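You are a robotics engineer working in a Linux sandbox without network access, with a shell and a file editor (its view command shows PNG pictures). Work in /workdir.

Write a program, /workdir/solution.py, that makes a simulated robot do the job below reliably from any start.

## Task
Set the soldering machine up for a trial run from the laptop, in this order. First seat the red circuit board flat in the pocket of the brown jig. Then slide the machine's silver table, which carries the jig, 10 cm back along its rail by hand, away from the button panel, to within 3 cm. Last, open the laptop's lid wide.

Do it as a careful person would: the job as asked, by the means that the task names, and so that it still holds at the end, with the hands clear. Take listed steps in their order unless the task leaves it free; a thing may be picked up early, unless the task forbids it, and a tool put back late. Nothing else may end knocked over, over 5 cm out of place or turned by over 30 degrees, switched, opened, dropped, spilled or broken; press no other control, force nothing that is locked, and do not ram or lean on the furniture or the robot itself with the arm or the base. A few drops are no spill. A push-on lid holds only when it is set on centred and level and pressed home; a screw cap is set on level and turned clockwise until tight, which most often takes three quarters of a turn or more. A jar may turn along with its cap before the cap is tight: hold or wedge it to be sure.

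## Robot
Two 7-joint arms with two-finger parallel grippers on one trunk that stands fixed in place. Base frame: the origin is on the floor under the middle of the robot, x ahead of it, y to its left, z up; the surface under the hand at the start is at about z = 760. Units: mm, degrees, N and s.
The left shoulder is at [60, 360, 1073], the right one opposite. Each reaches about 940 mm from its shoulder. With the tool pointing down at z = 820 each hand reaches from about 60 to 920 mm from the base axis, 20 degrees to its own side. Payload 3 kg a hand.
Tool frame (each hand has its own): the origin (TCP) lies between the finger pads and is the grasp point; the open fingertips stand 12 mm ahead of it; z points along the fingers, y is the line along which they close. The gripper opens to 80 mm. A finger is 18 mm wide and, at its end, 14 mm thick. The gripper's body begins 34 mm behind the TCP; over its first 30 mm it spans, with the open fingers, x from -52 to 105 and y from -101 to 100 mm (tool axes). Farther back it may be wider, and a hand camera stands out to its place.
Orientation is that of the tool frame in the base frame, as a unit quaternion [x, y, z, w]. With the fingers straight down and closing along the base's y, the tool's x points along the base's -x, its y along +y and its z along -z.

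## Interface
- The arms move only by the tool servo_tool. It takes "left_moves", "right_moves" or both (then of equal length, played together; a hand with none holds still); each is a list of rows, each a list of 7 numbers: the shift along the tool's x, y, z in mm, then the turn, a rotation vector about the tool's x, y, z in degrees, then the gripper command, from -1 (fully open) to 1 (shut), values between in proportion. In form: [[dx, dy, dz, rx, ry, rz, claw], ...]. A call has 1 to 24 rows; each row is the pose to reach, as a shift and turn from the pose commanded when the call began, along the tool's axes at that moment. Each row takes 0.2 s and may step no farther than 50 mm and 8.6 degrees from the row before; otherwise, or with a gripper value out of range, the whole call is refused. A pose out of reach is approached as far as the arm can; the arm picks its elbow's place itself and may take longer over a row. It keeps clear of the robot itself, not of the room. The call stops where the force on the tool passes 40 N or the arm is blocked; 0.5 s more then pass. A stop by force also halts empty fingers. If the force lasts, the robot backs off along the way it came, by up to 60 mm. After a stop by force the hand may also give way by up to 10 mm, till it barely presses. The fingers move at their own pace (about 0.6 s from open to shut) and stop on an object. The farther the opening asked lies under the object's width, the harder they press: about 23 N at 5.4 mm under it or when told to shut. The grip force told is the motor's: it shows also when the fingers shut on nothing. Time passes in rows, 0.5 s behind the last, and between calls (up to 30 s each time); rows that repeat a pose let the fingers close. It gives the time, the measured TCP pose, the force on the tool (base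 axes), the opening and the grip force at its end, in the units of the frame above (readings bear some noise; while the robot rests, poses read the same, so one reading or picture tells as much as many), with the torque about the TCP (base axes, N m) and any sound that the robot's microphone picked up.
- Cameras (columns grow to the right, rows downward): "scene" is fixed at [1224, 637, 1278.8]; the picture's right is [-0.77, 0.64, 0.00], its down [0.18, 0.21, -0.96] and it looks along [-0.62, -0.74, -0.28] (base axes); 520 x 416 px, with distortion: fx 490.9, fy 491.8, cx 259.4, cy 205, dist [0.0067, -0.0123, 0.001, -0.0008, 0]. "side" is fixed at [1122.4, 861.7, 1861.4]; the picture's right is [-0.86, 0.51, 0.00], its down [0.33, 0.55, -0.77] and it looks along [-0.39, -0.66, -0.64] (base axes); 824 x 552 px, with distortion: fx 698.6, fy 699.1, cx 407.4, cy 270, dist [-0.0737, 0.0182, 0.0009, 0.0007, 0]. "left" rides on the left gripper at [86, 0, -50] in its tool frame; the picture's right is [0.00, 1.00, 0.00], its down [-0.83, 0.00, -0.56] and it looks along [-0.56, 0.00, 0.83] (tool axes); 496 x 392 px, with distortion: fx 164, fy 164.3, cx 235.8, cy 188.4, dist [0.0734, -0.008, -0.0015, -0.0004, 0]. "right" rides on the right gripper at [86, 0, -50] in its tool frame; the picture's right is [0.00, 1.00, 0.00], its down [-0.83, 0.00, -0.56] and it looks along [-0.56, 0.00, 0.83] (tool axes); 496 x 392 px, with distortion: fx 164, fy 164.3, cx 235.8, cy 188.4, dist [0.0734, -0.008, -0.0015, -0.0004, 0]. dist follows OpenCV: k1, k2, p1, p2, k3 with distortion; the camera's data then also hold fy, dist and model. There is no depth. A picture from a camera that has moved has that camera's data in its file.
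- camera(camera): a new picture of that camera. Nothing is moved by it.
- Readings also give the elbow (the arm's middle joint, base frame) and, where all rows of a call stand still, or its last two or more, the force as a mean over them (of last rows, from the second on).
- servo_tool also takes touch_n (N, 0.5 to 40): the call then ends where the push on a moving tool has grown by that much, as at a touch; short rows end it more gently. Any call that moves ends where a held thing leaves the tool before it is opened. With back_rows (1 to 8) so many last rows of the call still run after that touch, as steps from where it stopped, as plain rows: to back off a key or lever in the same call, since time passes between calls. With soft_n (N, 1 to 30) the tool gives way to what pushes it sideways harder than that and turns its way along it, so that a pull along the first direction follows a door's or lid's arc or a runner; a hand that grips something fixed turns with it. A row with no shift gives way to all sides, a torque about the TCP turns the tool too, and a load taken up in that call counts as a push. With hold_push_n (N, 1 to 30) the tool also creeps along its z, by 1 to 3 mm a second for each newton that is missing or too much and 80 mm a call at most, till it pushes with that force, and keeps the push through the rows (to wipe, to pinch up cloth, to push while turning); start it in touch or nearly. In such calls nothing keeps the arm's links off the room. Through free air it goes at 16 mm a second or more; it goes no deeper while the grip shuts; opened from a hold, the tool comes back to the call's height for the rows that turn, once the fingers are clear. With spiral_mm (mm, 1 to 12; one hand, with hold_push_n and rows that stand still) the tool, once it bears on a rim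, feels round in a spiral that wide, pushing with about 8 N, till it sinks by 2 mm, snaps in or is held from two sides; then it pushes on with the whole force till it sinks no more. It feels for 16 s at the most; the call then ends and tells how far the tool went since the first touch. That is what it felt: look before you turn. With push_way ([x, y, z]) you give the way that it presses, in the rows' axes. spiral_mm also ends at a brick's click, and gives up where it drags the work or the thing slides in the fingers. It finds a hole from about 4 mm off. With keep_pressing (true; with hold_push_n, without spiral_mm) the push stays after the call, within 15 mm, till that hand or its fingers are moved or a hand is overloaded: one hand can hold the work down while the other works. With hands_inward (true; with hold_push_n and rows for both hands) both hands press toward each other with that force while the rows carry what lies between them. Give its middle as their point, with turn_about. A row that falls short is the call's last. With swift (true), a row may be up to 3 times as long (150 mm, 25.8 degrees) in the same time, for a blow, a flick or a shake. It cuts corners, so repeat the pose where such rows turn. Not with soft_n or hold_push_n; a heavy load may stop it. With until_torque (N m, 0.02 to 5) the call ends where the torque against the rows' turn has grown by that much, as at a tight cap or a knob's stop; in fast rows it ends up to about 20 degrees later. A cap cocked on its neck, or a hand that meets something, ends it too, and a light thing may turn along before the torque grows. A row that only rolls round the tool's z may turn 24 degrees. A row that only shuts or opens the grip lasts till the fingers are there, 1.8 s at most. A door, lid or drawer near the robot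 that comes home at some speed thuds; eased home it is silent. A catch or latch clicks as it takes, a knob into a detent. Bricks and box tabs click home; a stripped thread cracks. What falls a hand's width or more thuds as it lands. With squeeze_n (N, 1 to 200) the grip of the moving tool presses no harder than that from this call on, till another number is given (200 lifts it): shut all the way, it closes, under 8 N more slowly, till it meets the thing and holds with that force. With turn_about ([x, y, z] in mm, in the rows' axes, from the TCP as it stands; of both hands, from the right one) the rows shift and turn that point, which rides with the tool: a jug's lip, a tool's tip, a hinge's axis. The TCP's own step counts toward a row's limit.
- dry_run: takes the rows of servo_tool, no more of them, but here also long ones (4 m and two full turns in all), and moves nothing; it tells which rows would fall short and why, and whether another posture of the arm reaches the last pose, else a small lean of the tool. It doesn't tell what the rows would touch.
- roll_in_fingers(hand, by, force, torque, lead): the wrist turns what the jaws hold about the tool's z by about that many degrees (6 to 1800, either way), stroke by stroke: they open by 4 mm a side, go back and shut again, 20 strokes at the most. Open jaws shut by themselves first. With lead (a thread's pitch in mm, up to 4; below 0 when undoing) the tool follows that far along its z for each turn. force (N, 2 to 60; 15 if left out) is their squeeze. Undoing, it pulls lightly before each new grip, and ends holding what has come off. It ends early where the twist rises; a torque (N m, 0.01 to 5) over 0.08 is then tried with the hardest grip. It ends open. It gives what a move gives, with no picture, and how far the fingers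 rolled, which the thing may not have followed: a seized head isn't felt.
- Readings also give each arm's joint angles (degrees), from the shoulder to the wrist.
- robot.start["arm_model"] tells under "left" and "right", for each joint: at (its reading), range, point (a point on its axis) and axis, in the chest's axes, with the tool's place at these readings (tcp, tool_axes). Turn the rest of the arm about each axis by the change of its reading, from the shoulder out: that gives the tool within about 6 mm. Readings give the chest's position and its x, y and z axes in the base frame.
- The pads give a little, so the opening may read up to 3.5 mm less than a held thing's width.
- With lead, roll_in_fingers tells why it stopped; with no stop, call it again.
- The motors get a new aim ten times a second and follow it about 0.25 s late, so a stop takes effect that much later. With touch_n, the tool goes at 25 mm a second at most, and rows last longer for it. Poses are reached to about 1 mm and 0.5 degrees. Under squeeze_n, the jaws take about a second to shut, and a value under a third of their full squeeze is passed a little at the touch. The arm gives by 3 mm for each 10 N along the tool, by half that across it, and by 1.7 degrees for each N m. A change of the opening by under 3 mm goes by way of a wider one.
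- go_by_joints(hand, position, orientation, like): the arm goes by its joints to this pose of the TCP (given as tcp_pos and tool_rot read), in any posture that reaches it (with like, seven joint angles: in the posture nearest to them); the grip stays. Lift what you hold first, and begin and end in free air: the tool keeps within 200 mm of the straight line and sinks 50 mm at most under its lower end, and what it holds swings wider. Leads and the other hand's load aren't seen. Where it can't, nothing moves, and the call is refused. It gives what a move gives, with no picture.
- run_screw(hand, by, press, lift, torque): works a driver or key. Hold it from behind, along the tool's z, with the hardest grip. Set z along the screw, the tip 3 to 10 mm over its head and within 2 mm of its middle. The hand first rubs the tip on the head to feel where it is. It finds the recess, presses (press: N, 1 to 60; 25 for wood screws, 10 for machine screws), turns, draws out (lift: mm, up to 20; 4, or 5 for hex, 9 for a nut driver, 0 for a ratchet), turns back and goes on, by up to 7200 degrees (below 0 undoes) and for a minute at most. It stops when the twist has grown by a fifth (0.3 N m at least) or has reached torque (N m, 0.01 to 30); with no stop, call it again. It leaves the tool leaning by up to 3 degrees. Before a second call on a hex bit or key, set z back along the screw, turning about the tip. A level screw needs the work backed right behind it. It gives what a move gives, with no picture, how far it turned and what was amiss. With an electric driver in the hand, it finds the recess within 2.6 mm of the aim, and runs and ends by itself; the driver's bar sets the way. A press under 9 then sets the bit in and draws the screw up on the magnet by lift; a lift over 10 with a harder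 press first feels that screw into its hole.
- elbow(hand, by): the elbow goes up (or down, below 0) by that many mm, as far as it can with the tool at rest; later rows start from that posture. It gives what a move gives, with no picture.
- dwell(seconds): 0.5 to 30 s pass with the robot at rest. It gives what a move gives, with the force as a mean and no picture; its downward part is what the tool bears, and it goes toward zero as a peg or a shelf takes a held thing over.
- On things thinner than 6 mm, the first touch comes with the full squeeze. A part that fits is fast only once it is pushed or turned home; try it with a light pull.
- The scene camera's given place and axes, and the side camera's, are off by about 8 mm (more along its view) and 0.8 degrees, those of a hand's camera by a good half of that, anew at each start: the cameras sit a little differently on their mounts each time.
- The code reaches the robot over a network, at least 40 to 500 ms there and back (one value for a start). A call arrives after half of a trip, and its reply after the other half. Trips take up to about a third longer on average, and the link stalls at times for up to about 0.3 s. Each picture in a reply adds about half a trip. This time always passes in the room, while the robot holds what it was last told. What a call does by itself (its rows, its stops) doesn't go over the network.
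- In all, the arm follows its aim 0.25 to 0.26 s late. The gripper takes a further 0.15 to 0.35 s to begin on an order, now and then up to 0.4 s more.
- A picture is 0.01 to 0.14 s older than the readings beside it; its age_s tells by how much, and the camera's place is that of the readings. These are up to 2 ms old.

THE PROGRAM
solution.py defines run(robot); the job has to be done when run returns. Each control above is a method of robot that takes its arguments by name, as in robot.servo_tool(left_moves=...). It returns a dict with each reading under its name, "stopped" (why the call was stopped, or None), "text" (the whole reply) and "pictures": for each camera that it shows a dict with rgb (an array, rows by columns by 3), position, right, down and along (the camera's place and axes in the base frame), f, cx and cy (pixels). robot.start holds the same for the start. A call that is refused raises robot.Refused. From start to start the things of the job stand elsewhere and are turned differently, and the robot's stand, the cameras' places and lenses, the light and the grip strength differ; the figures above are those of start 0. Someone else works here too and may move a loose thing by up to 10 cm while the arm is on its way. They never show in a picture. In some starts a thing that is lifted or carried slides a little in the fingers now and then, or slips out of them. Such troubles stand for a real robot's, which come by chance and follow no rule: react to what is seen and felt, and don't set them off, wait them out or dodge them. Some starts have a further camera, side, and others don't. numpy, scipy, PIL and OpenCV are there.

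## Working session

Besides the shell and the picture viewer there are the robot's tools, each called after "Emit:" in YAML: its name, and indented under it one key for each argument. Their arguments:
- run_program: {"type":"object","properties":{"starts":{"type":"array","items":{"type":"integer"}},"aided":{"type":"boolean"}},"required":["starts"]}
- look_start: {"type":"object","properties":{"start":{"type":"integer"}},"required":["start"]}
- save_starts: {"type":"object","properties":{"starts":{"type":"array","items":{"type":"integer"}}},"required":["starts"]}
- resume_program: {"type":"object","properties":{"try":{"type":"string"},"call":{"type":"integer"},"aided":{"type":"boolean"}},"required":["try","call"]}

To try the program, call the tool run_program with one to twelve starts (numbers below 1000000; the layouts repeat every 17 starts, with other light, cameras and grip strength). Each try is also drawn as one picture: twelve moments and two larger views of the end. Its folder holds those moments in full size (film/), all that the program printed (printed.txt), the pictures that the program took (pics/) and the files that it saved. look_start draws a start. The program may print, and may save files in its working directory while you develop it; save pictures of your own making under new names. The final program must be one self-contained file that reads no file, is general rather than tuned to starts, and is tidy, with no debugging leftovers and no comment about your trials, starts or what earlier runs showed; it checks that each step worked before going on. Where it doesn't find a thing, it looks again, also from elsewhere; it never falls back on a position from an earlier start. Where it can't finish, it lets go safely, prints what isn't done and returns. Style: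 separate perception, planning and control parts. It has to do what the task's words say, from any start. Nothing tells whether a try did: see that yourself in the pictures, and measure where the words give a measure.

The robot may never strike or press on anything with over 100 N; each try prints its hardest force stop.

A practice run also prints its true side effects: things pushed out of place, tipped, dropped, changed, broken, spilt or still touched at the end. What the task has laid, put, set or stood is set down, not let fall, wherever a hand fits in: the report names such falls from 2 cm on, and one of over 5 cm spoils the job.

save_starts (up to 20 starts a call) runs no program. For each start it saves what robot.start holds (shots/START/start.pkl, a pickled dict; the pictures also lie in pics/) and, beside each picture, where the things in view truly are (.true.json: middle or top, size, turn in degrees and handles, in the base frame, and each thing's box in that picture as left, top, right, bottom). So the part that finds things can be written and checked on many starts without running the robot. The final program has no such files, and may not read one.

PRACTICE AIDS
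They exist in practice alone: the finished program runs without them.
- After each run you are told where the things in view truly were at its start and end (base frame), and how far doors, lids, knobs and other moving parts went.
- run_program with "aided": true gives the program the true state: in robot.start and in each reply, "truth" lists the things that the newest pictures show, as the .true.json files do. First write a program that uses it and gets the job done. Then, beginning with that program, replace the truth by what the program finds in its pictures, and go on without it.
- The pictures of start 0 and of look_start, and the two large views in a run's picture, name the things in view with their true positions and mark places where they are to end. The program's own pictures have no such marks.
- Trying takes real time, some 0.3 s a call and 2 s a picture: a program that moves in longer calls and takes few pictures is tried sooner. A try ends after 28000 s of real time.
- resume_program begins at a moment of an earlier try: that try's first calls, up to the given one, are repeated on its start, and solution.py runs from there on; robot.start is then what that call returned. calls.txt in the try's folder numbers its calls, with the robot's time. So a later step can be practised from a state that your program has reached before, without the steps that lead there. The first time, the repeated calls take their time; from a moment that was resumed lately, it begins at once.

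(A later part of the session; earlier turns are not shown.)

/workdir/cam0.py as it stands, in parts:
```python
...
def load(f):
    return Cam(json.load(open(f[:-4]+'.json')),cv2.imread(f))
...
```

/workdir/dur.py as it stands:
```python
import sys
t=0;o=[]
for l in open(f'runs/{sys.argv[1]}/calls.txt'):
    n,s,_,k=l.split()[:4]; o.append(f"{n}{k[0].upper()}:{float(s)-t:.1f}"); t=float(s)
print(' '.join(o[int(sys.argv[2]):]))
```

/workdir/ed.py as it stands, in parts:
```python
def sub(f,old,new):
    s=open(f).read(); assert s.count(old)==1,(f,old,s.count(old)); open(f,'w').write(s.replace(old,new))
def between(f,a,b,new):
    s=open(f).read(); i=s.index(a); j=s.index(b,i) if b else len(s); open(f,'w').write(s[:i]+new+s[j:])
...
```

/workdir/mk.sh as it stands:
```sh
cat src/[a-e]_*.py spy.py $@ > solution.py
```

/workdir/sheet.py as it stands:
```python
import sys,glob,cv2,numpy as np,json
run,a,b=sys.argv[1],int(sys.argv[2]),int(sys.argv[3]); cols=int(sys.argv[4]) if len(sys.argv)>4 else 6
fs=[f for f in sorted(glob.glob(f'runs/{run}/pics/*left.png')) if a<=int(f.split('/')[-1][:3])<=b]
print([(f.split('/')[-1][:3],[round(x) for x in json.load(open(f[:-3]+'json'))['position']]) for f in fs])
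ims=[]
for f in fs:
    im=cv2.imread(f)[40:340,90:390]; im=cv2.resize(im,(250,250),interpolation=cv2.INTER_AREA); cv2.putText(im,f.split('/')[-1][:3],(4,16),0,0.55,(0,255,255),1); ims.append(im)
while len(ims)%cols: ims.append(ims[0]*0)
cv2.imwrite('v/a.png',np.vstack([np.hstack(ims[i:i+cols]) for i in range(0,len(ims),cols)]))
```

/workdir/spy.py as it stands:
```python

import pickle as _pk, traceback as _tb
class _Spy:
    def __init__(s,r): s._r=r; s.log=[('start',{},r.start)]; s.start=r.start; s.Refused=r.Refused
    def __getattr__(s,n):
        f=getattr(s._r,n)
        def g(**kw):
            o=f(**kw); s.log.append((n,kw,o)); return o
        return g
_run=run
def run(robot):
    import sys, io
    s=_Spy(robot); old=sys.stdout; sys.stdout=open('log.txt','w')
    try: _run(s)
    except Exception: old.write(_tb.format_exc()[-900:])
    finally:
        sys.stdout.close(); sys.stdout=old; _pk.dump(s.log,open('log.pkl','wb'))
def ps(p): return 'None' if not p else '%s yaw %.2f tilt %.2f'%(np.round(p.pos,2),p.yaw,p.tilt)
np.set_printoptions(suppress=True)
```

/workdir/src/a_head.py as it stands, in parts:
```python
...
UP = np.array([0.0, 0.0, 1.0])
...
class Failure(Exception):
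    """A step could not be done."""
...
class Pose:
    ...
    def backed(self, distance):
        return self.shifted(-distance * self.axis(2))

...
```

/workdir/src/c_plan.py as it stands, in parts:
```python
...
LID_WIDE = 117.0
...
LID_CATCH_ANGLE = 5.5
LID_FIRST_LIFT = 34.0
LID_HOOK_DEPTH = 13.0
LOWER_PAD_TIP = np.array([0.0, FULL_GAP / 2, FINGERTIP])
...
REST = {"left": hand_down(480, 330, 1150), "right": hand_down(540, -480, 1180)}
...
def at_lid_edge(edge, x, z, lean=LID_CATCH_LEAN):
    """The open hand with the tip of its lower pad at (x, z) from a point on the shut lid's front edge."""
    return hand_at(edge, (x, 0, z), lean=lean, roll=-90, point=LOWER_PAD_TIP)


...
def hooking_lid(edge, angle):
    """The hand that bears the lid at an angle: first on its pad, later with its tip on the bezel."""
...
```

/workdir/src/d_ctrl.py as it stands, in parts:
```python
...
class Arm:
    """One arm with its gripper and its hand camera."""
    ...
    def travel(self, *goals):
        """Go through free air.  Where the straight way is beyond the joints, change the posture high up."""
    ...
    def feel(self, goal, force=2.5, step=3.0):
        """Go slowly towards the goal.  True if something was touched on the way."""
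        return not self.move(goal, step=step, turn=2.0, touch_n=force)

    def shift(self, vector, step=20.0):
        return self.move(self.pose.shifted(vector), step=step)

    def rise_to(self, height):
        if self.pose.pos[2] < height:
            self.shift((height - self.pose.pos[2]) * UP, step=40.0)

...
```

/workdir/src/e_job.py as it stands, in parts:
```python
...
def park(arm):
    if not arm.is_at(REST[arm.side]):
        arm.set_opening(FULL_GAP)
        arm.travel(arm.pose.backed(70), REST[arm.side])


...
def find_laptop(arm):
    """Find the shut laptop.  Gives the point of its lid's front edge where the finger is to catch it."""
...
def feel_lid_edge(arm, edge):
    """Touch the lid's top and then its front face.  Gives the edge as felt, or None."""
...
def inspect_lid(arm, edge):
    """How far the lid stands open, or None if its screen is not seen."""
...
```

View /workdir/runs/038_start232/film.png

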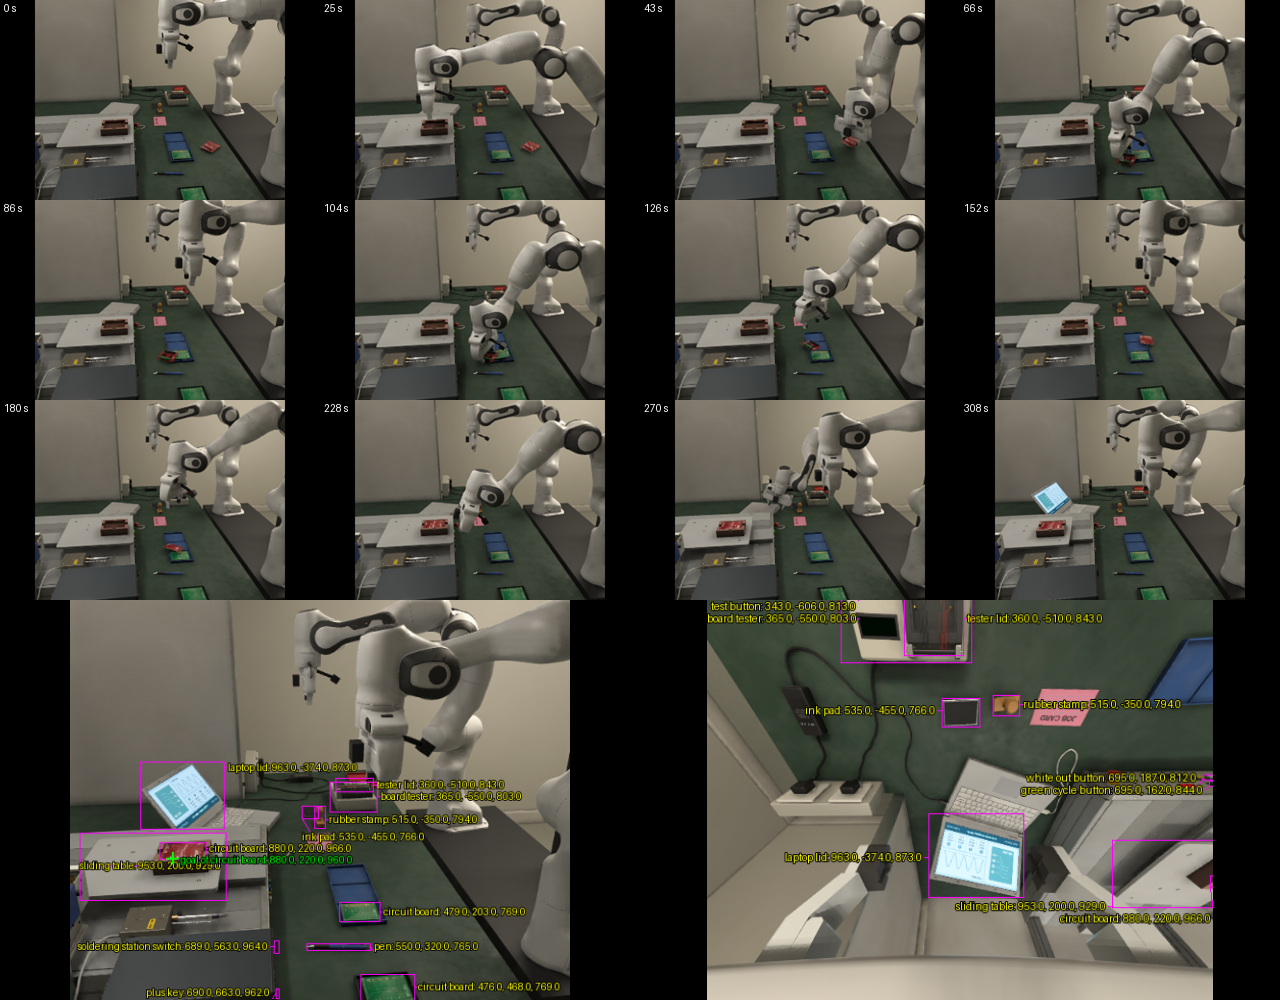

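```bash
cd /workdir && python3 dur.py 038_start232 18 | cut -c1-1700; python3 sheet.py 038_start232 20 215 8 | cut -c1-1800
```

```text
19C:0.0 20S:1.6 21C:0.1 22C:0.2 23S:1.6 24S:1.0 25S:1.6 26C:0.0 27S:2.0 28S:1.3 29C:0.1 30S:4.8 31S:1.4 32S:3.0 33S:1.3 34C:0.1 35S:1.3 36S:1.4 37C:0.0 38S:3.4 39S:1.6 40C:0.1 41S:1.4 42C:0.0 43C:1.9 44S:1.8 45S:1.8 46S:1.0 47S:1.4 48S:1.6 49S:1.7 50S:1.3 51C:0.1 52S:3.6 53S:1.6 54S:2.1 55S:0.8 56S:3.0 57S:1.6 58C:0.1 59S:2.6 60S:1.6 61C:0.1 62S:1.5 63C:0.1 64C:1.9 65S:2.0 66S:1.9 67S:0.9 68S:1.9 69S:1.5 70S:1.7 71S:1.4 72C:0.1 73S:4.2 74S:1.4 75S:2.7 76S:0.8 77S:3.0 78S:1.6 79C:0.1 80S:3.3 81S:1.6 82C:0.1 83S:1.5 84C:0.1 85C:0.2 86S:1.8 87S:1.6 88S:1.0 89S:1.5 90S:1.6 91S:1.7 92S:1.4 93C:0.0 94S:4.4 95S:1.1 96S:4.2 97S:0.8 98S:3.0 99S:1.5 100C:0.1 101S:4.5 102S:1.6 103C:0.0 104S:1.4 105C:0.0 106C:0.3 107S:1.6 108S:1.8 109S:1.0 110S:1.5 111C:0.1 112S:1.8 113S:1.4 114C:0.1 115S:2.8 116S:1.8 117S:3.0 118S:1.6 119S:1.9 120C:0.1 121S:3.1 122S:1.6 123C:0.1 124S:1.3 125C:0.1 126C:0.2 127S:2.0 128S:1.8 129S:1.0 130S:1.7 131S:1.5 132C:0.1 133S:1.8 134S:1.4 135C:0.1 136S:4.3 137C:0.1 138S:2.3 139C:0.1 140S:1.2 141C:0.0 142S:1.4 143C:0.1 144S:1.3 145C:0.1 146S:1.2 147C:0.1 148S:1.3 149C:0.0 150S:1.3 151C:0.0 152S:1.7 153S:1.2 154S:1.0 155S:1.0 156S:0.9 157C:0.1 158S:3.5 159S:3.8 160S:2.5 161S:4.2 162S:1.1 163S:1.0 164S:1.5 165S:1.2 166S:1.4 167S:1.8 168S:0.8 169S:0.7 170S:0.9 171C:0.1 172S:1.0 173S:0.8 174S:0.7 175S:0.9 176C:0.0 177S:2.6 178S:0.9 179S:3.1 180S:2.0 181C:0.0 182S:1.8 183C:0.1 184S:3.7 185S:2.0 186S:1.9 187S:1.6 188S:1.9 189S:1.0 190S:3.1 191S:1.8 192S:4.2 193S:1.3 194S:1.6 195S:2.6 196S:5.4 197S:5.4 198S:3.6 199S:2.2 200S:2.7 201C:0.1 202S:1.0 203S:2.2
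[('023', [237, 78, 949]), ('025', [234, 79, 856]), ('026', [234, 79, 856]), ('031', [236, 79, 827]), ('035', [237, 78, 857]), ('041', [707, 219, 1073]), ('045', [626, 222, 1111]), ('049', [473, 261, 946]), ('051', [475, 265, 867]), ('052', [475, 265, 867]), ('062', [482, 262, 872]), ('071', [395, 333, 1111]), ('075', [467, 254, 964]), ('077', [467, 246, 870]), ('078', [467, 246, 870]), ('088', [480, 248, 869]), ('097', [396, 330, 1110]), ('101', [453, 177, 958]), ('103', [453, 176, 867]), ('104', [453, 176, 867]), ('113', [443, 170, 857]), ('122', [395, 329, 1110]), ('125', [425, 149, 954]), ('128', [427, 147, 865]), ('129', [427, 147, 865]), ('134', [418, 148, 831]), ('138', [417, 147, 859]), ('145', [421, 153, 1109]), ('148', [432, 192, 956]), ('150', [429, 189, 874]), ('151', [429, 189, 874]), ('158', [422, 180, 836]), ('161', [422, 182, 864]), ('164', [695, 219, 1067]), ('166', [692, 221, 1044]), ('168', [694, 220, 1043]), ('170', [694, 220, 1037]), ('172', [693, 221, 1036]), ('174', [694, 221, 1037]), ('176', [693, 221, 1036]), ('178', [694, 221, 1036]), ('185', [706, 220, 1072]), ('202', [761, 222, 1083]), ('208', [760, 223, 1090])]
```

View /workdir/v/a.png

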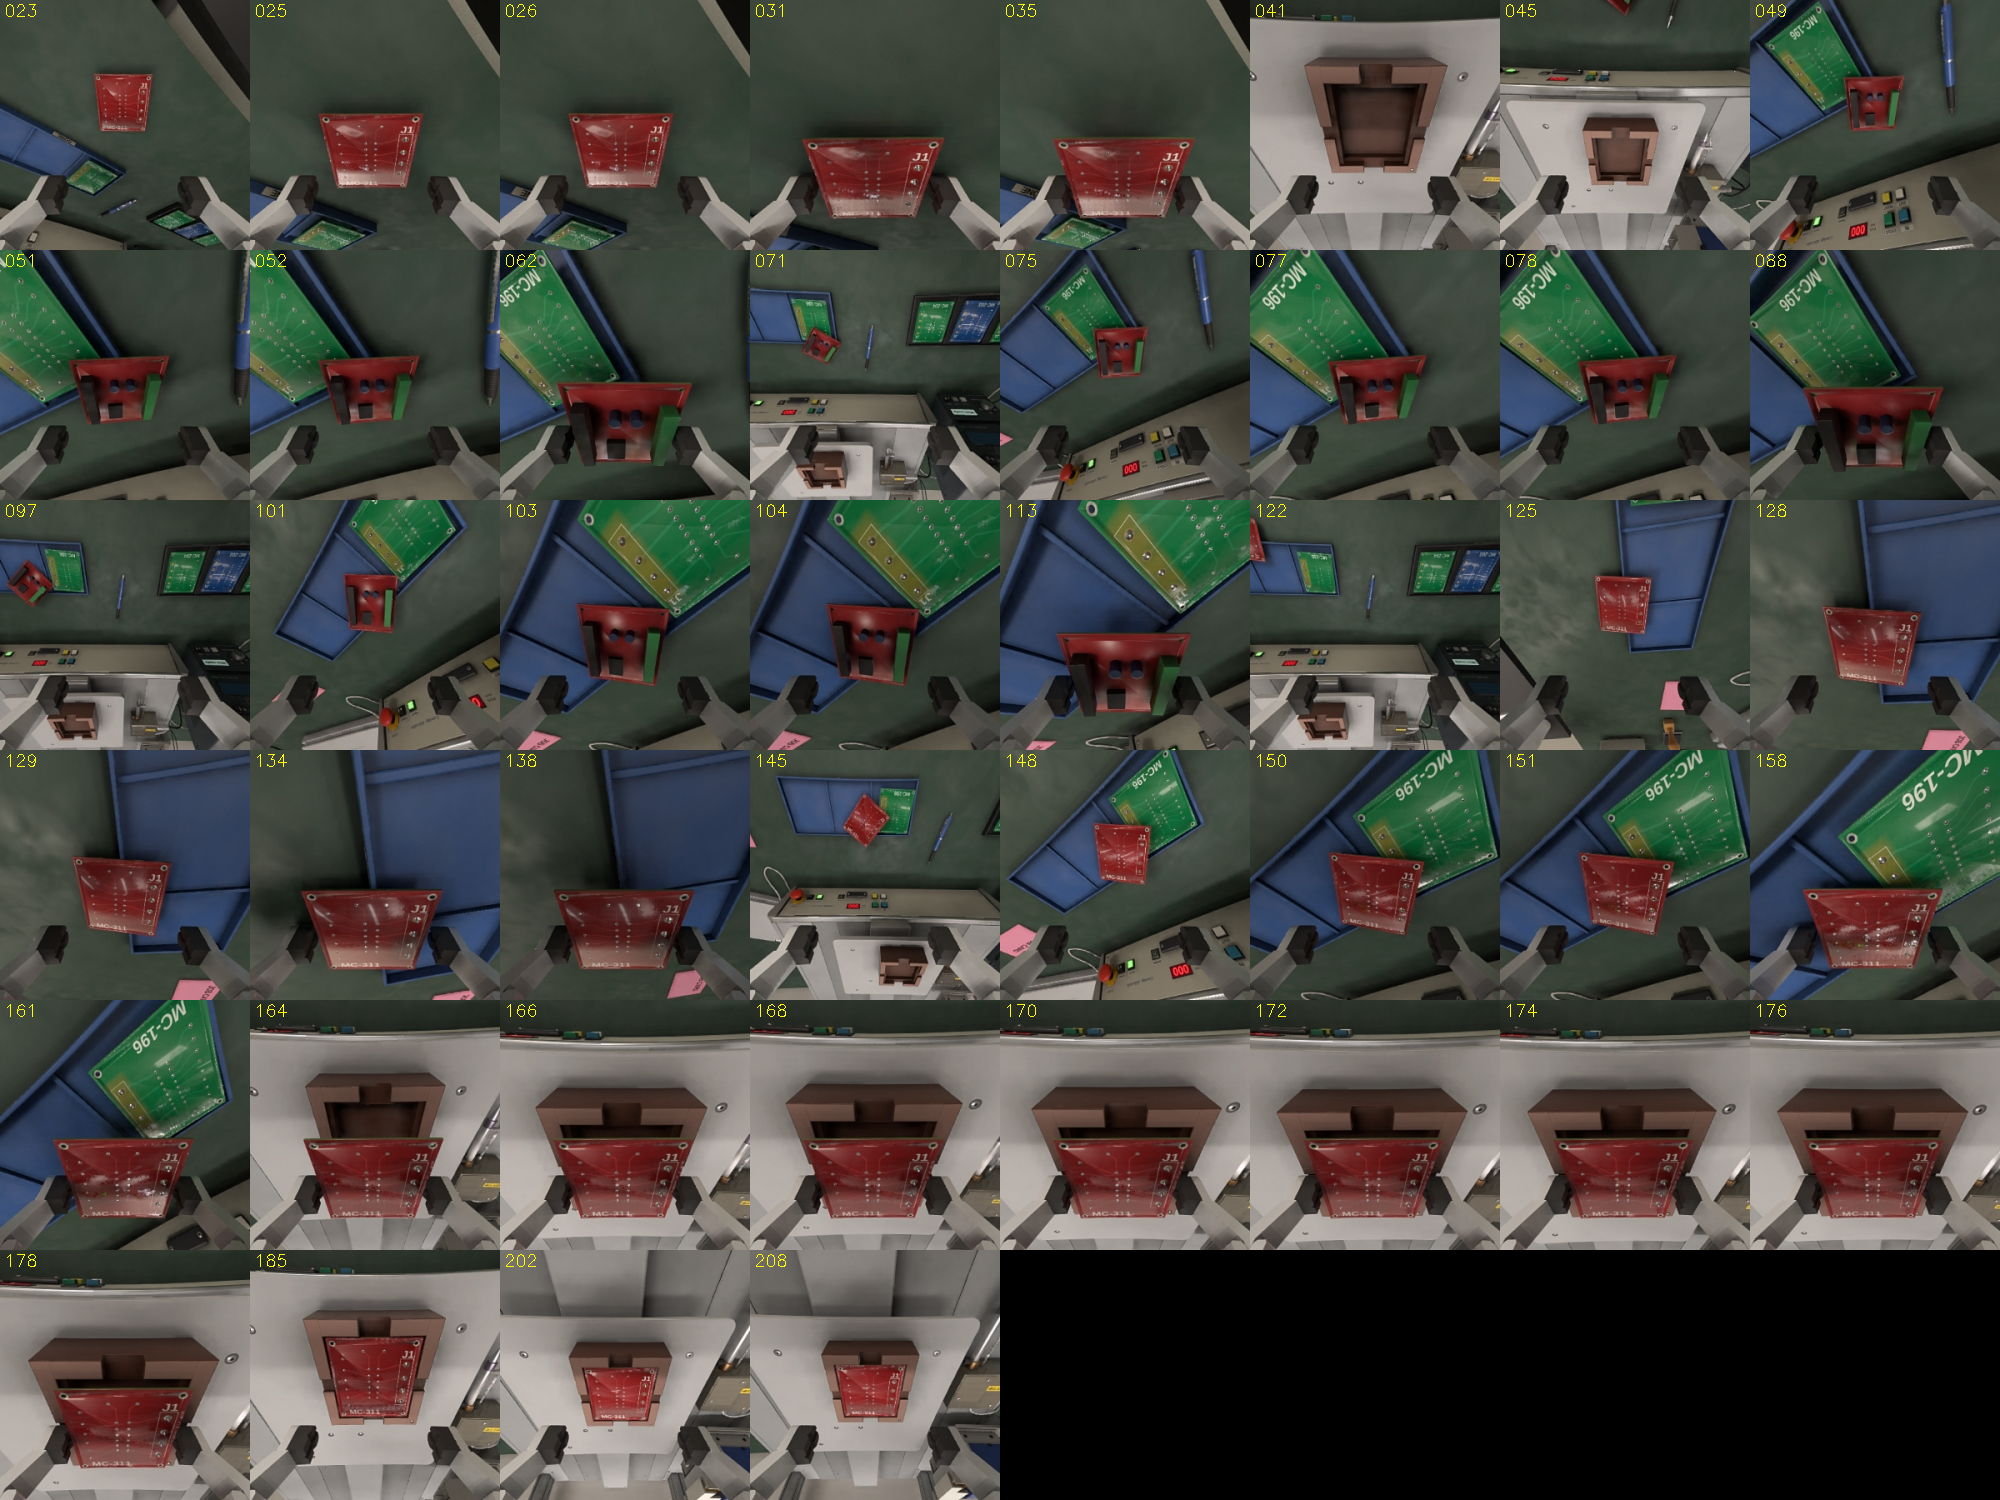

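```bash
cd /workdir && cat > solution.py <<'E'
def run(robot):
    s = robot.start
    print(s.get("stopped"), s["left_tcp_pos"], s["left_finger_gap"], [l for l in s["text"].split("\n") if "sound" in l or "thud" in l])
    r = robot.dwell(seconds=3.0)
    print([l for l in r["text"].split("\n") if "sound" in l or "thud" in l])
E
python3 - <<'E'
import pickle,glob,numpy as np
for d in sorted(glob.glob('runs/0*_start*/log.pkl')):
    try: log=pickle.load(open(d,'rb'))
    except Exception as e: continue
    for k,(n,kw,o) in enumerate(log):
        if 'left the tool' in (o.get('stopped') or ''):
            after=None
            for n2,kw2,o2 in log[k+1:]:
                T=[t for t in o2.get('truth',[]) if t['name']=='circuit board' and t['size'][2]==12]
                if T and n2=='camera': after=([round(x) for x in T[0]['centre']],T[0].get('tilt')); break
            side='left' if 'left_moves' in kw else 'right'
            p=o[side+'_tcp_pos']
            if p[2]>900: print(d[5:-8],k,[round(x) for x in p],after)
E
```

```text
010_start10 31 [751, 216, 1022] ([734, 219, 978], 0)
011_start102 49 [606, 217, 1010] ([521, 151, 775], 10)
014_start111 29 [522, 231, 1019] ([503, 237, 773], 13)
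014_start111 194 [760, 320, 986] ([780, 319, 966], 0)
015_start106 29 [436, -24, 1021] ([418, -50, 766], 0)
015_start106 46 [420, -43, 1019] ([416, -50, 766], 0)
017_start113 29 [572, 242, 1006] ([569, 206, 768], 2)
017_start113 72 [616, 218, 972] ([651, 233, 766], 0)
017_start113 102 [623, 265, 1013] ([615, 289, 766], 0)
017_start113 119 [612, 291, 1012] ([587, 317, 767], 1)
017_start113 371 [419, -1, 968] ([423, 67, 770], 8)
019_start122 47 [688, 325, 1018] ([615, 307, 773], 170)
021_start138 199 [573, 169, 903] ([575, 191, 766], 0)
021_start140 307 [607, 323, 997] ([642, 326, 766], 0)
023_start142 31 [540, 192, 951] ([526, 148, 769], 0)
023_start145 51 [779, 319, 1012] ([777, 322, 969], 0)
024_start212 30 [575, 222, 910] ([574, 221, 768], 3)
025_start156 58 [407, 11, 969] ([395, 3, 765], 178)
026_start163 87 [395, 74, 974] ([457, 101, 773], 10)
026_start166 68 [781, 319, 986] ([384, 1, 765], 178)
027_start166 85 [707, 320, 1008] ([479, 431, 768], 3)
027_start166 172 [553, 319, 969] ([523, 319, 768], 2)
027_start166 313 [580, 320, 1011] ([576, 353, 766], 0)
```

Emit:
resume_program:
  try: "038_start232"
  call: 30
  aided: true

```text
start 232: the program ran to its end; ended at 49 s after 1 calls; force stops 0; side effects: none; picture: runs/039_start232/film.png
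truly, at the start (base frame, mm): circuit board middle [302.0, 134.0, 766.0], turned 130.0 degrees; jig pocket top [780.0, 220.0, 960.0], turned -90.0 degrees; sliding table middle [854.0, 200.0, 929.0], slid to -0.0 (shut 0.0, open 380.0); laptop lid middle [802.0, -315.0, 791.0], turned to -0.0 degrees (shut 0.0, open 135.0); board jig middle [780.0, 220.0, 956.0], turned -90.0 degrees; green cycle button middle [695.0, 162.0, 844.0], slid to -0.0 (shut 0.0, open 3.0); white out button middle [695.0, 187.0, 812.0], slid to -0.0 (shut 0.0, open 3.0); rubber stamp middle [515.0, -350.0, 794.0], turned -85.0 degrees
truly, at the end (base frame, mm): circuit board middle [461.0, 223.0, 774.0], turned 93.0 degrees; jig pocket top [780.0, 220.0, 960.0], turned -90.0 degrees; sliding table middle [854.0, 200.0, 929.0], slid to -0.0 (shut 0.0, open 380.0); laptop lid middle [802.0, -315.0, 791.0], turned to -0.0 degrees (shut 0.0, open 135.0); circuit board middle [471.0, 192.0, 769.0], turned -91.0 degrees; blue board tray middle [471.0, 100.0, 766.0], turned -90.0 degrees; pen middle [550.0, 320.0, 765.0], turned -8.0 degrees; blue in button middle [695.0, 187.0, 844.0], slid to -0.0 (shut 0.0, open 3.0); green cycle button middle [695.0, 162.0, 844.0], slid to -0.0 (shut 0.0, open 3.0); white out button middle [695.0, 187.0, 812.0], slid to -0.0 (shut 0.0, open 3.0); yellow reset button middle [695.0, 161.0, 812.0], slid to -0.0 (shut 0.0, open 3.0); circuit board middle [476.0, 468.0, 769.0], turned -90.0 degrees; board jig middle [780.0, 220.0, 956.0], turned -90.0 degrees; red emergency stop middle [681.0, -52.0, 822.0], slid to 0.0 (shut 0.0, open 6.0); circuit board middle [476.0, 560.0, 769.0], turned -92.0 degrees; black board tray middle [476.0, 560.0, 766.0],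 turned -90.0 degrees
truly, parts that move: sliding table slides from 0 (shut) to 380 (open) mm: -0 at the start, -0 to -0 on the way, -0 at the end; laptop lid turns from 0 (shut) to 135 (open) degrees: -0 at the start, -0 to -0 on the way, -0 at the end; green cycle button slides from 0 (shut) to 3 (open) mm: -0 at the start, -0 to -0 on the way, -0 at the end; white out button slides from 0 (shut) to 3 (open) mm: -0 at the start, -0 to -0 on the way, -0 at the end; tester lid turns from 0 (shut) to 105 (open) degrees: -0 at the start, -0 to -0 on the way, -0 at the end; test button slides from 0 (shut) to 3 (open) mm: -0 at the start, -0 to -0 on the way, -0 at the end; soldering station switch turns from -12 (shut) to 12 (open) degrees: -12 at the start, -12 to -12 on the way, -12 at the end; right brass roller brush turns from 0 (shut) to 360 (open) degrees: 0 at the start, 0 to 0 on the way, 0 at the end
stopped in row 9 (left hand): the held thing left the tool; the commanded pose is now the measured one [485.2, 191.9, 853.3] 0.0 []
[]
```

```bash
cd /workdir && cat ed.py && grep -n "def catch_lid" -A 60 src/e_job.py | head -90; python3 sheet.py 038_start239 20 215 10 | cut -c1-1500
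```

```text
def sub(f,old,new):
    s=open(f).read(); assert s.count(old)==1,(f,old,s.count(old)); open(f,'w').write(s.replace(old,new))
def between(f,a,b,new):
    s=open(f).read(); i=s.index(a); j=s.index(b,i) if b else len(s); open(f,'w').write(s[:i]+new+s[j:])
A,B,C,D,E=['src/'+n+'.py' for n in('a_head','b_perc','c_plan','d_ctrl','e_job')]
348:def catch_lid(arm, edge, force):
349-    """Raise the lid a little with the pad pressed on its edge.  True if the finger then gets under it."""
350-    arm.press([arm.pose] * 6, edge.axis(0), force)
351-    arm.press(glide(arm.pose, arm.pose.shifted(LID_FIRST_LIFT * UP), 18), edge.axis(0), force)
352-    under = hooking_lid(edge, LID_CATCH_ANGLE)
353-    arm.shift(-20 * edge.axis(0), step=10.0)
354-    arm.move(under.shifted(-26 * edge.axis(0)), step=10.0, turn=4.0)
355-    if arm.feel(under, force=3.0):
356-        print('DBG blocked', edge.inverse().at(arm.pose.at(LOWER_PAD_TIP)))
357-        arm.shift(-20 * edge.axis(0))
358-        return False
359-    return True
360-
361-
362-def swing_lid(arm, edge, start):
363-    """Follow the lid's arc from an angle to the goal, and draw the hand back."""
364-    arc = [hooking_lid(edge, angle) for angle in np.arange(start, LID_GOAL + 1, 2.0)]
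365-    arm.move(*arc, step=15.0, turn=4.0)
366-    print('DBG arc', arm.pose.distance(arc[-1]), arm.readings['stopped'], arm.read('joint angles'))
367-    arm.move(arm.pose.backed(130), step=20.0)
368-
369-
370-def inspect_lid(arm, edge):
371-    """How far the lid stands open, or None if its screen is not seen."""
372-    hinge = hinge_of(edge) * Pose.level((0, -LID_CATCH_SIDE, 0), 0)
373-    for lookout in lid_lookouts(hinge):
374-        arm.travel(lookout)
375-        angle = measure_lid_angle(arm.look(), hinge)
376-        print('DBG angle', angle, ps(hinge))
377-        if angle:
378-            return angle
379-    return None
380-
381-
382-def open_laptop(arm):
383-    """Open the lid wide: from shut, or on from where an earlier swing has left it."""
384-    edge = angle = None
385-    for force in (9.0, 11.0, 13.0, 13.0):
386-        if angle:
387-            start = angle - 12.0
388-            arm.travel(hooking_lid(edge, start).backed(70))
389-            arm.feel(hooking_lid(edge, start), step=5.0)
390-        else:
391-            start = LID_CATCH_ANGLE
392-            edge = feel_lid_edge(arm, find_laptop(arm))
393-            if not (edge and catch_lid(arm, edge, force)):
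394-                arm.shift(120 * UP, step=30.0)
395-                continue
396-        swing_lid(arm, edge, start)
397-        angle = inspect_lid(arm, edge)
398-        if angle and angle >= LID_WIDE:
399-            return
400-    raise Failure("the lid would not open wide")
401-
402-
403-def run(robot):
404-    readings = dict(robot.start)
405-    left, right = Arm(robot, readings, "left"), Arm(robot, readings, "right")
406-    undone = ["seat the board", "slide the table back", "open the laptop", "draw the hands clear"]
407-    try:
408-        right.travel(REST["right"])
[('020', [214, -2, 1141]), ('024', [349, 92, 952]), ('026', [353, 98, 857]), ('027', [353, 98, 857]), ('032', [355, 98, 826]), ('036', [355, 98, 856]), ('043', [706, 172, 1072]), ('046', [616, 168, 1111]), ('050', [525, 174, 949]), ('052', [523, 177, 850]), ('053', [523, 177, 850]), ('069', [483, 172, 1108]), ('073', [517, 177, 949]), ('075', [526, 180, 852]), ('076', [526, 180, 852]), ('092', [479, 172, 1111]), ('095', [521, 181, 955]), ('098', [519, 184, 850]), ('099', [519, 184, 850]), ('113', [476, 170, 1112]), ('117', [507, 190, 952]), ('119', [510, 189, 853]), ('120', [510, 189, 853]), ('134', [490, 201, 1110]), ('137', [505, 189, 949]), ('139', [508, 190, 857]), ('140', [508, 190, 857]), ('149', [506, 246, 852]), ('152', [420, 51, 883]), ('167', [391, 329, 1110]), ('170', [350, 92, 950]), ('172', [354, 98, 858]), ('173', [354, 98, 858]), ('178', [352, 94, 826]), ('181', [353, 94, 855]), ('187', [705, 172, 1068]), ('197', [705, 172, 1072]), ('213', [754, 170, 1080])]
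```

View /workdir/v/a.png

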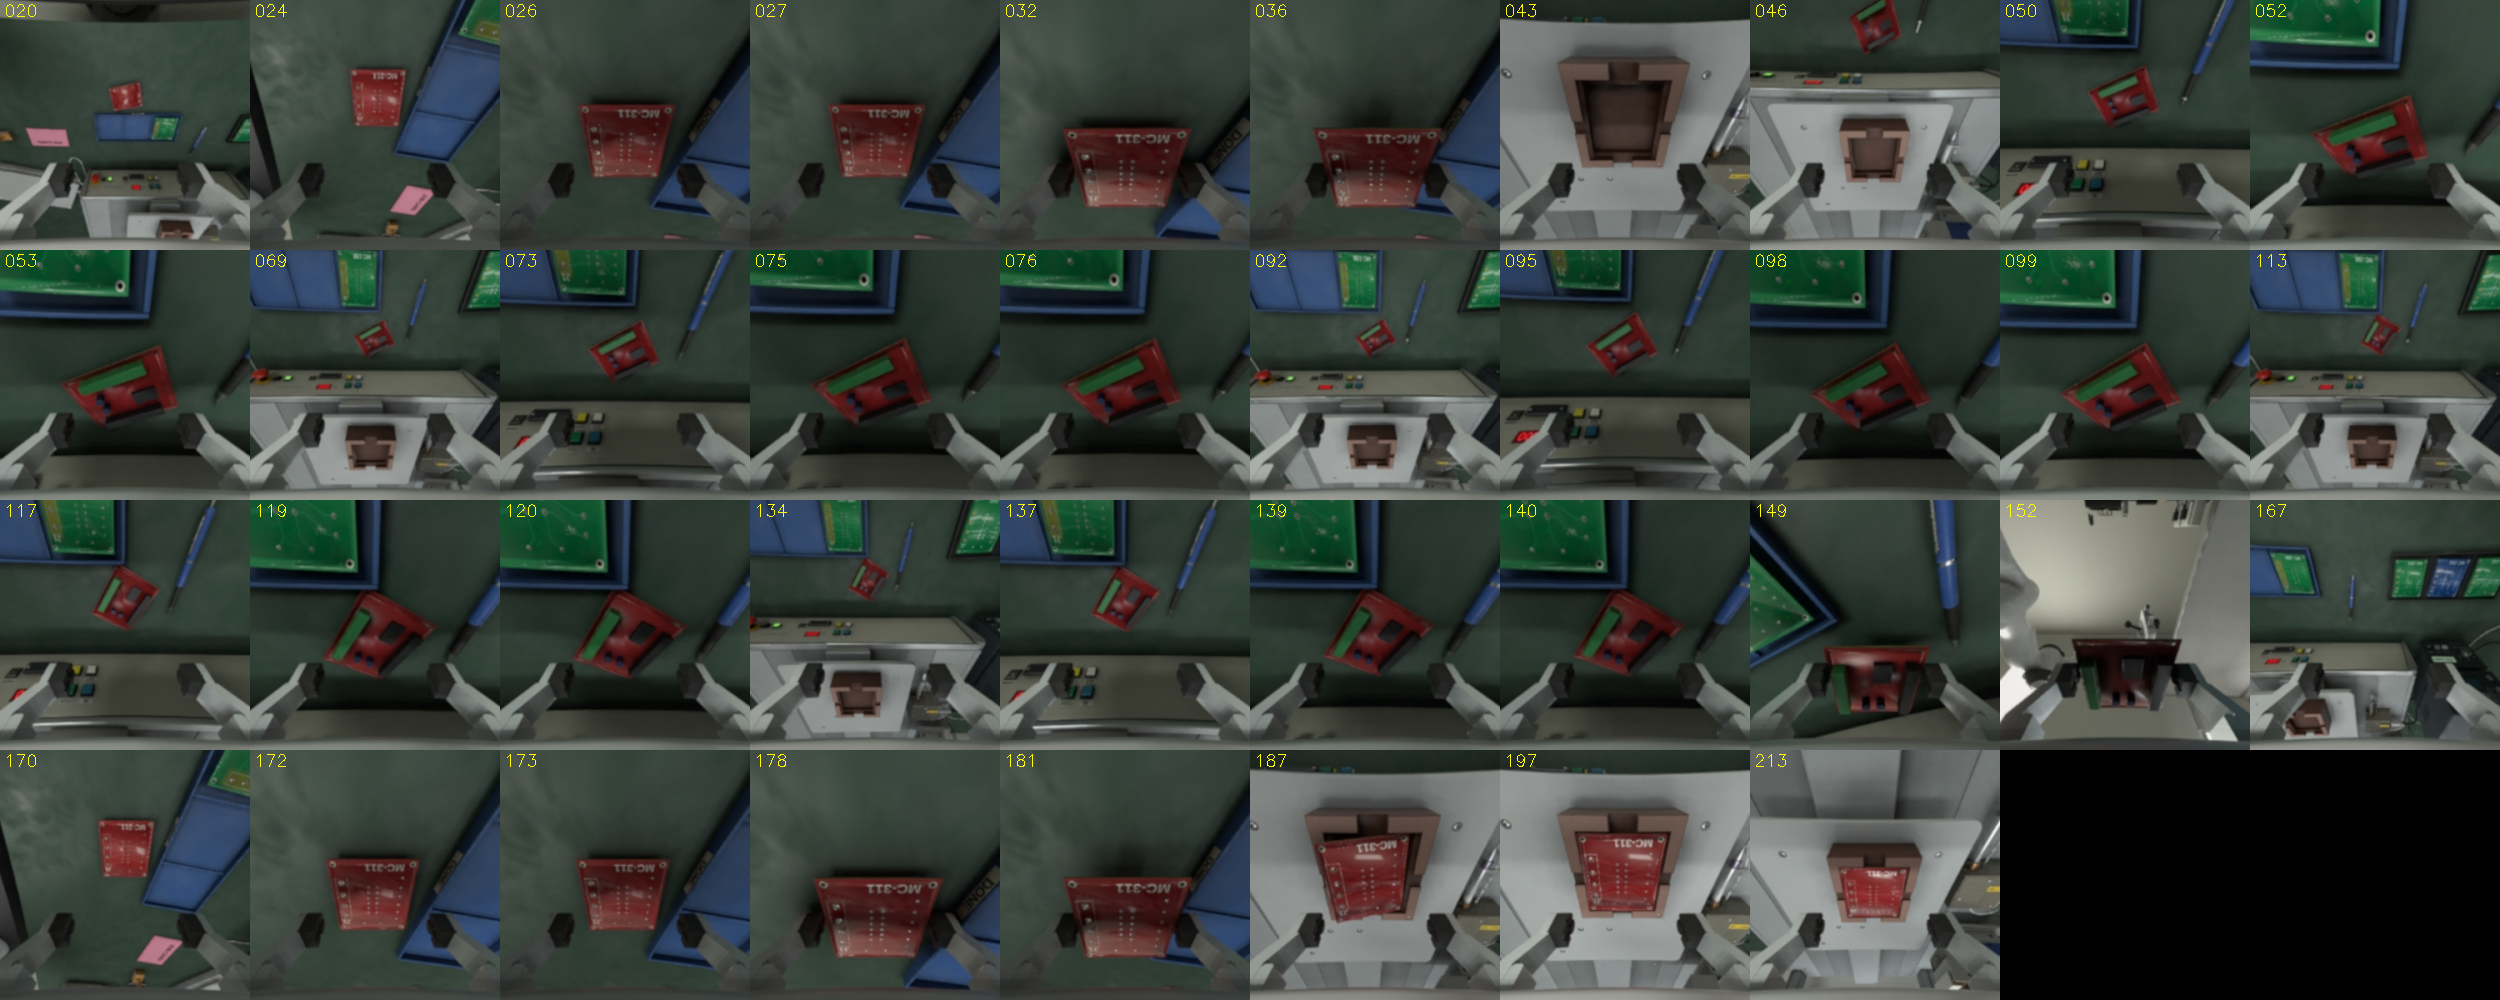

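```bash
cd /workdir && python3 - <<'EOF'
from ed import *
between(E,'def open_laptop(arm):','def run(robot):','''def ease_lid_shut(arm, edge):
    """Lower a lid that has been left ajar, so that it can be found and caught as at first."""
    arm.rise_to(edge.pos[2] + 150)
    arm.travel(at_lid_edge(edge, 60, 150))
    arm.feel(at_lid_edge(edge, 60, 4), force=7.0, step=5.0)
    arm.shift(120 * UP, step=30.0)


def open_laptop(arm):
    """Open the lid wide: from shut, or on from where an earlier swing has left it."""
    edge = angle = None
    for force in LID_CATCH_FORCES:
        if angle:
            start = angle - 12.0
            arm.travel(hooking_lid(edge, start).backed(70))
            arm.feel(hooking_lid(edge, start), step=5.0)
        else:
            if edge:
                ease_lid_shut(arm, edge)
            start = LID_CATCH_ANGLE
            edge = feel_lid_edge(arm, find_laptop(arm))
            if not (edge and catch_lid(arm, edge, force)):
                arm.shift(120 * UP, step=30.0)
                continue
        swing_lid(arm, edge, start)
        angle = inspect_lid(arm, edge)
        if angle and angle >= LID_WIDE:
            return
    raise Failure("the lid would not open wide")


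''')
sub(C,'LID_FIRST_LIFT = 34.0\n','LID_CATCH_FORCES = (11.0, 12.0, 13.0, 13.0, 13.0)\nLID_FIRST_LIFT = 34.0\n')
EOF
cat > stress8.py <<'E'

_catch=catch_lid; _swing=swing_lid; _n=[0,0]
def catch_lid(arm, edge, force):
    global LID_FIRST_LIFT
    _n[0]+=1
    LID_FIRST_LIFT = {1:21.0}.get(_n[0],34.0)
    r=_catch(arm, edge, force); print('DBG catch',_n[0],force,r,ps(edge)); return r
def swing_lid(arm, edge, start):
    global LID_GOAL
    _n[1]+=1
    LID_GOAL = {1:30.0}.get(_n[1],127.0)
    _swing(arm, edge, start)
def _run(robot):
    readings=dict(robot.start); right=Arm(robot,readings,'right')
    right.travel(REST['right']); open_laptop(right); park(right); print('Done')
E
sh mk.sh stress8.py
```

```text
(no output)
```

Emit:
run_program:
  starts: [240,233,236]
  aided: true

```text
start 240: the program ran to its end; ended at 166 s after 73 calls; force stops 0; side effects: none; picture: runs/040_start240/film.png
truly, at the start (base frame, mm): circuit board middle [294.0, 24.0, 766.0], turned 165.0 degrees; jig pocket top [780.0, 170.0, 960.0], turned -90.0 degrees; sliding table middle [853.0, 150.0, 929.0], slid to -0.0 (shut 0.0, open 380.0); laptop lid middle [802.0, -365.0, 791.0], turned to -0.0 degrees (shut 0.0, open 135.0); board jig middle [780.0, 170.0, 956.0], turned -90.0 degrees
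truly, at the end (base frame, mm): circuit board middle [294.0, 24.0, 766.0], turned 165.0 degrees; jig pocket top [780.0, 170.0, 960.0], turned -90.0 degrees; sliding table middle [853.0, 150.0, 929.0], slid to -0.0 (shut 0.0, open 380.0); laptop lid middle [963.0, -424.0, 872.0], turned to 127.8 degrees (shut 0.0, open 135.0); tester lid middle [361.0, -560.0, 843.0], turned to -0.0 degrees (shut 0.0, open 105.0); board jig middle [780.0, 170.0, 956.0], turned -90.0 degrees; rubber stamp middle [515.0, -400.0, 794.0], turned -85.0 degrees; ink pad middle [535.0, -505.0, 766.0], turned -88.0 degrees; board tester middle [365.0, -600.0, 803.0], turned -90.0 degrees
truly, parts that move: sliding table slides from 0 (shut) to 380 (open) mm: -0 at the start, -0 to -0 on the way, -0 at the end; laptop lid turns from 0 (shut) to 135 (open) degrees: -0 at the start, -0 to 127.8 on the way, 127.8 at the end; tester lid turns from 0 (shut) to 105 (open) degrees: -0 at the start, -0 to -0 on the way, -0 at the end; red emergency stop slides from 0 (shut) to 6 (open) mm: 0 at the start, 0 to 0 on the way, 0 at the end; table power switch turns from -12 (shut) to 12 (open) degrees: 12 at the start, 12 to 12 on the way, 12 at the end; test button slides from 0 (shut) to 3 (open) mm: -0 at the start, -0 to -0 on the way, -0 at the end; enter key slides from 0 (shut) to 2 (open) mm: -0 at the start, -0 to -0 on the way, -0 at the end

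start 233: the program ran to its end; ended at 179 s after 77 calls; force stops 0; side effects: none; picture: runs/040_start233/film.png
truly, at the start (base frame, mm): circuit board middle [240.0, 169.0, 766.0], turned -94.0 degrees; jig pocket top [780.0, 320.0, 960.0], turned -90.0 degrees; sliding table middle [854.0, 300.0, 929.0], slid to -0.0 (shut 0.0, open 380.0); laptop lid middle [802.0, -215.0, 791.0], turned to -0.0 degrees (shut 0.0, open 135.0); board jig middle [780.0, 320.0, 956.0], turned -90.0 degrees; rubber stamp middle [515.0, -250.0, 794.0], turned -85.0 degrees
truly, at the end (base frame, mm): circuit board middle [240.0, 169.0, 766.0], turned -94.0 degrees; jig pocket top [780.0, 320.0, 960.0], turned -90.0 degrees; sliding table middle [854.0, 300.0, 929.0], slid to -0.0 (shut 0.0, open 380.0); laptop lid middle [964.0, -274.0, 872.0], turned to 128.5 degrees (shut 0.0, open 135.0); tester lid middle [360.0, -410.0, 843.0], turned to -0.0 degrees (shut 0.0, open 105.0); board jig middle [780.0, 320.0, 956.0], turned -90.0 degrees; test button middle [343.0, -506.0, 813.0], slid to -0.0 (shut 0.0, open 3.0); charger lead middle [583.0, -557.0, 767.0]; board tester plug middle [723.0, -655.0, 830.0], turned -90.0 degrees; board tester middle [365.0, -450.0, 803.0], turned -90.0 degrees; board tester cord middle [591.0, -596.0, 767.0]; ink pad middle [535.0, -355.0, 766.0], turned -88.0 degrees
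truly, parts that move: sliding table slides from 0 (shut) to 380 (open) mm: -0 at the start, -0 to -0 on the way, -0 at the end; laptop lid turns from 0 (shut) to 135 (open) degrees: -0 at the start, -0 to 128.5 on the way, 128.5 at the end; tester lid turns from 0 (shut) to 105 (open) degrees: -0 at the start, -0 to -0 on the way, -0 at the end; test button slides from 0 (shut) to 3 (open) mm: -0 at the start, -0 to -0 on the way, -0 at the end; red emergency stop slides from 0 (shut) to 6 (open) mm: 0 at the start, 0 to 0 on the way, 0 at the end; table power switch turns from -12 (shut) to 12 (open) degrees: 12 at the start, 12 to 12 on the way, 12 at the end; enter key slides from 0 (shut) to 2 (open) mm: -0 at the start, -0 to -0 on the way, -0 at the end

start 236: the program ran to its end; ended at 176 s after 74 calls; force stops 0; side effects: none; picture: runs/040_start236/film.png
truly, at the start (base frame, mm): circuit board middle [240.0, 25.0, 766.0], turned 89.0 degrees; jig pocket top [780.0, 270.0, 960.0], turned -90.0 degrees; sliding table middle [854.0, 250.0, 929.0], slid to -0.0 (shut 0.0, open 380.0); laptop lid middle [802.0, -265.0, 791.0], turned to -0.0 degrees (shut 0.0, open 135.0); board jig middle [780.0, 270.0, 956.0], turned -90.0 degrees; rubber stamp middle [515.0, -300.0, 794.0], turned -85.0 degrees; red emergency stop middle [681.0, -2.0, 822.0], slid to 0.0 (shut 0.0, open 6.0); green cycle button middle [695.0, 212.0, 844.0], slid to -0.0 (shut 0.0, open 3.0); blue in button middle [695.0, 237.0, 844.0], slid to -0.0 (shut 0.0, open 3.0); job card middle [530.0, -160.0, 761.0], turned -93.0 degrees; laptop middle [804.0, -265.0, 772.0], turned -110.0 degrees; table power switch middle [695.0, 27.0, 816.0], turned to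 12.0 degrees (shut -12.0, open 12.0); usb lead middle [730.0, -76.0, 768.0]; circuit board middle [435.0, 242.0, 769.0], turned -91.0 degrees
truly, at the end (base frame, mm): circuit board middle [240.0, 25.0, 766.0], turned 89.0 degrees; jig pocket top [780.0, 270.0, 960.0], turned -90.0 degrees; sliding table middle [854.0, 250.0, 929.0], slid to -0.0 (shut 0.0, open 380.0); laptop lid middle [964.0, -324.0, 872.0], turned to 128.4 degrees (shut 0.0, open 135.0); tester lid middle [360.0, -460.0, 843.0], turned to -0.0 degrees (shut 0.0, open 105.0); board jig middle [780.0, 270.0, 956.0], turned -90.0 degrees; ink pad middle [535.0, -405.0, 766.0], turned -88.0 degrees; test button middle [343.0, -556.0, 813.0], slid to -0.0 (shut 0.0, open 3.0); board tester middle [365.0, -500.0, 803.0], turned -90.0 degrees; charger lead middle [583.0, -607.0, 767.0]; rubber stamp middle [515.0, -300.0, 794.0], turned -85.0 degrees; circuit board middle [435.0, 242.0, 769.0], turned -91.0 degrees
truly, parts that move: sliding table slides from 0 (shut) to 380 (open) mm: -0 at the start, -0 to -0 on the way, -0 at the end; laptop lid turns from 0 (shut) to 135 (open) degrees: -0 at the start, -0 to 128.4 on the way, 128.4 at the end; red emergency stop slides from 0 (shut) to 6 (open) mm: 0 at the start, 0 to 0 on the way, 0 at the end; green cycle button slides from 0 (shut) to 3 (open) mm: -0 at the start, -0 to -0 on the way, -0 at the end; blue in button slides from 0 (shut) to 3 (open) mm: -0 at the start, -0 to -0 on the way, -0 at the end; table power switch turns from -12 (shut) to 12 (open) degrees: 12 at the start, 12 to 12 on the way, 12 at the end; tester lid turns from 0 (shut) to 105 (open) degrees: -0 at the start, -0 to -0 on the way, -0 at the end; test button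 slides from 0 (shut) to 3 (open) mm: -0 at the start, -0 to -0 on the way, -0 at the end
```

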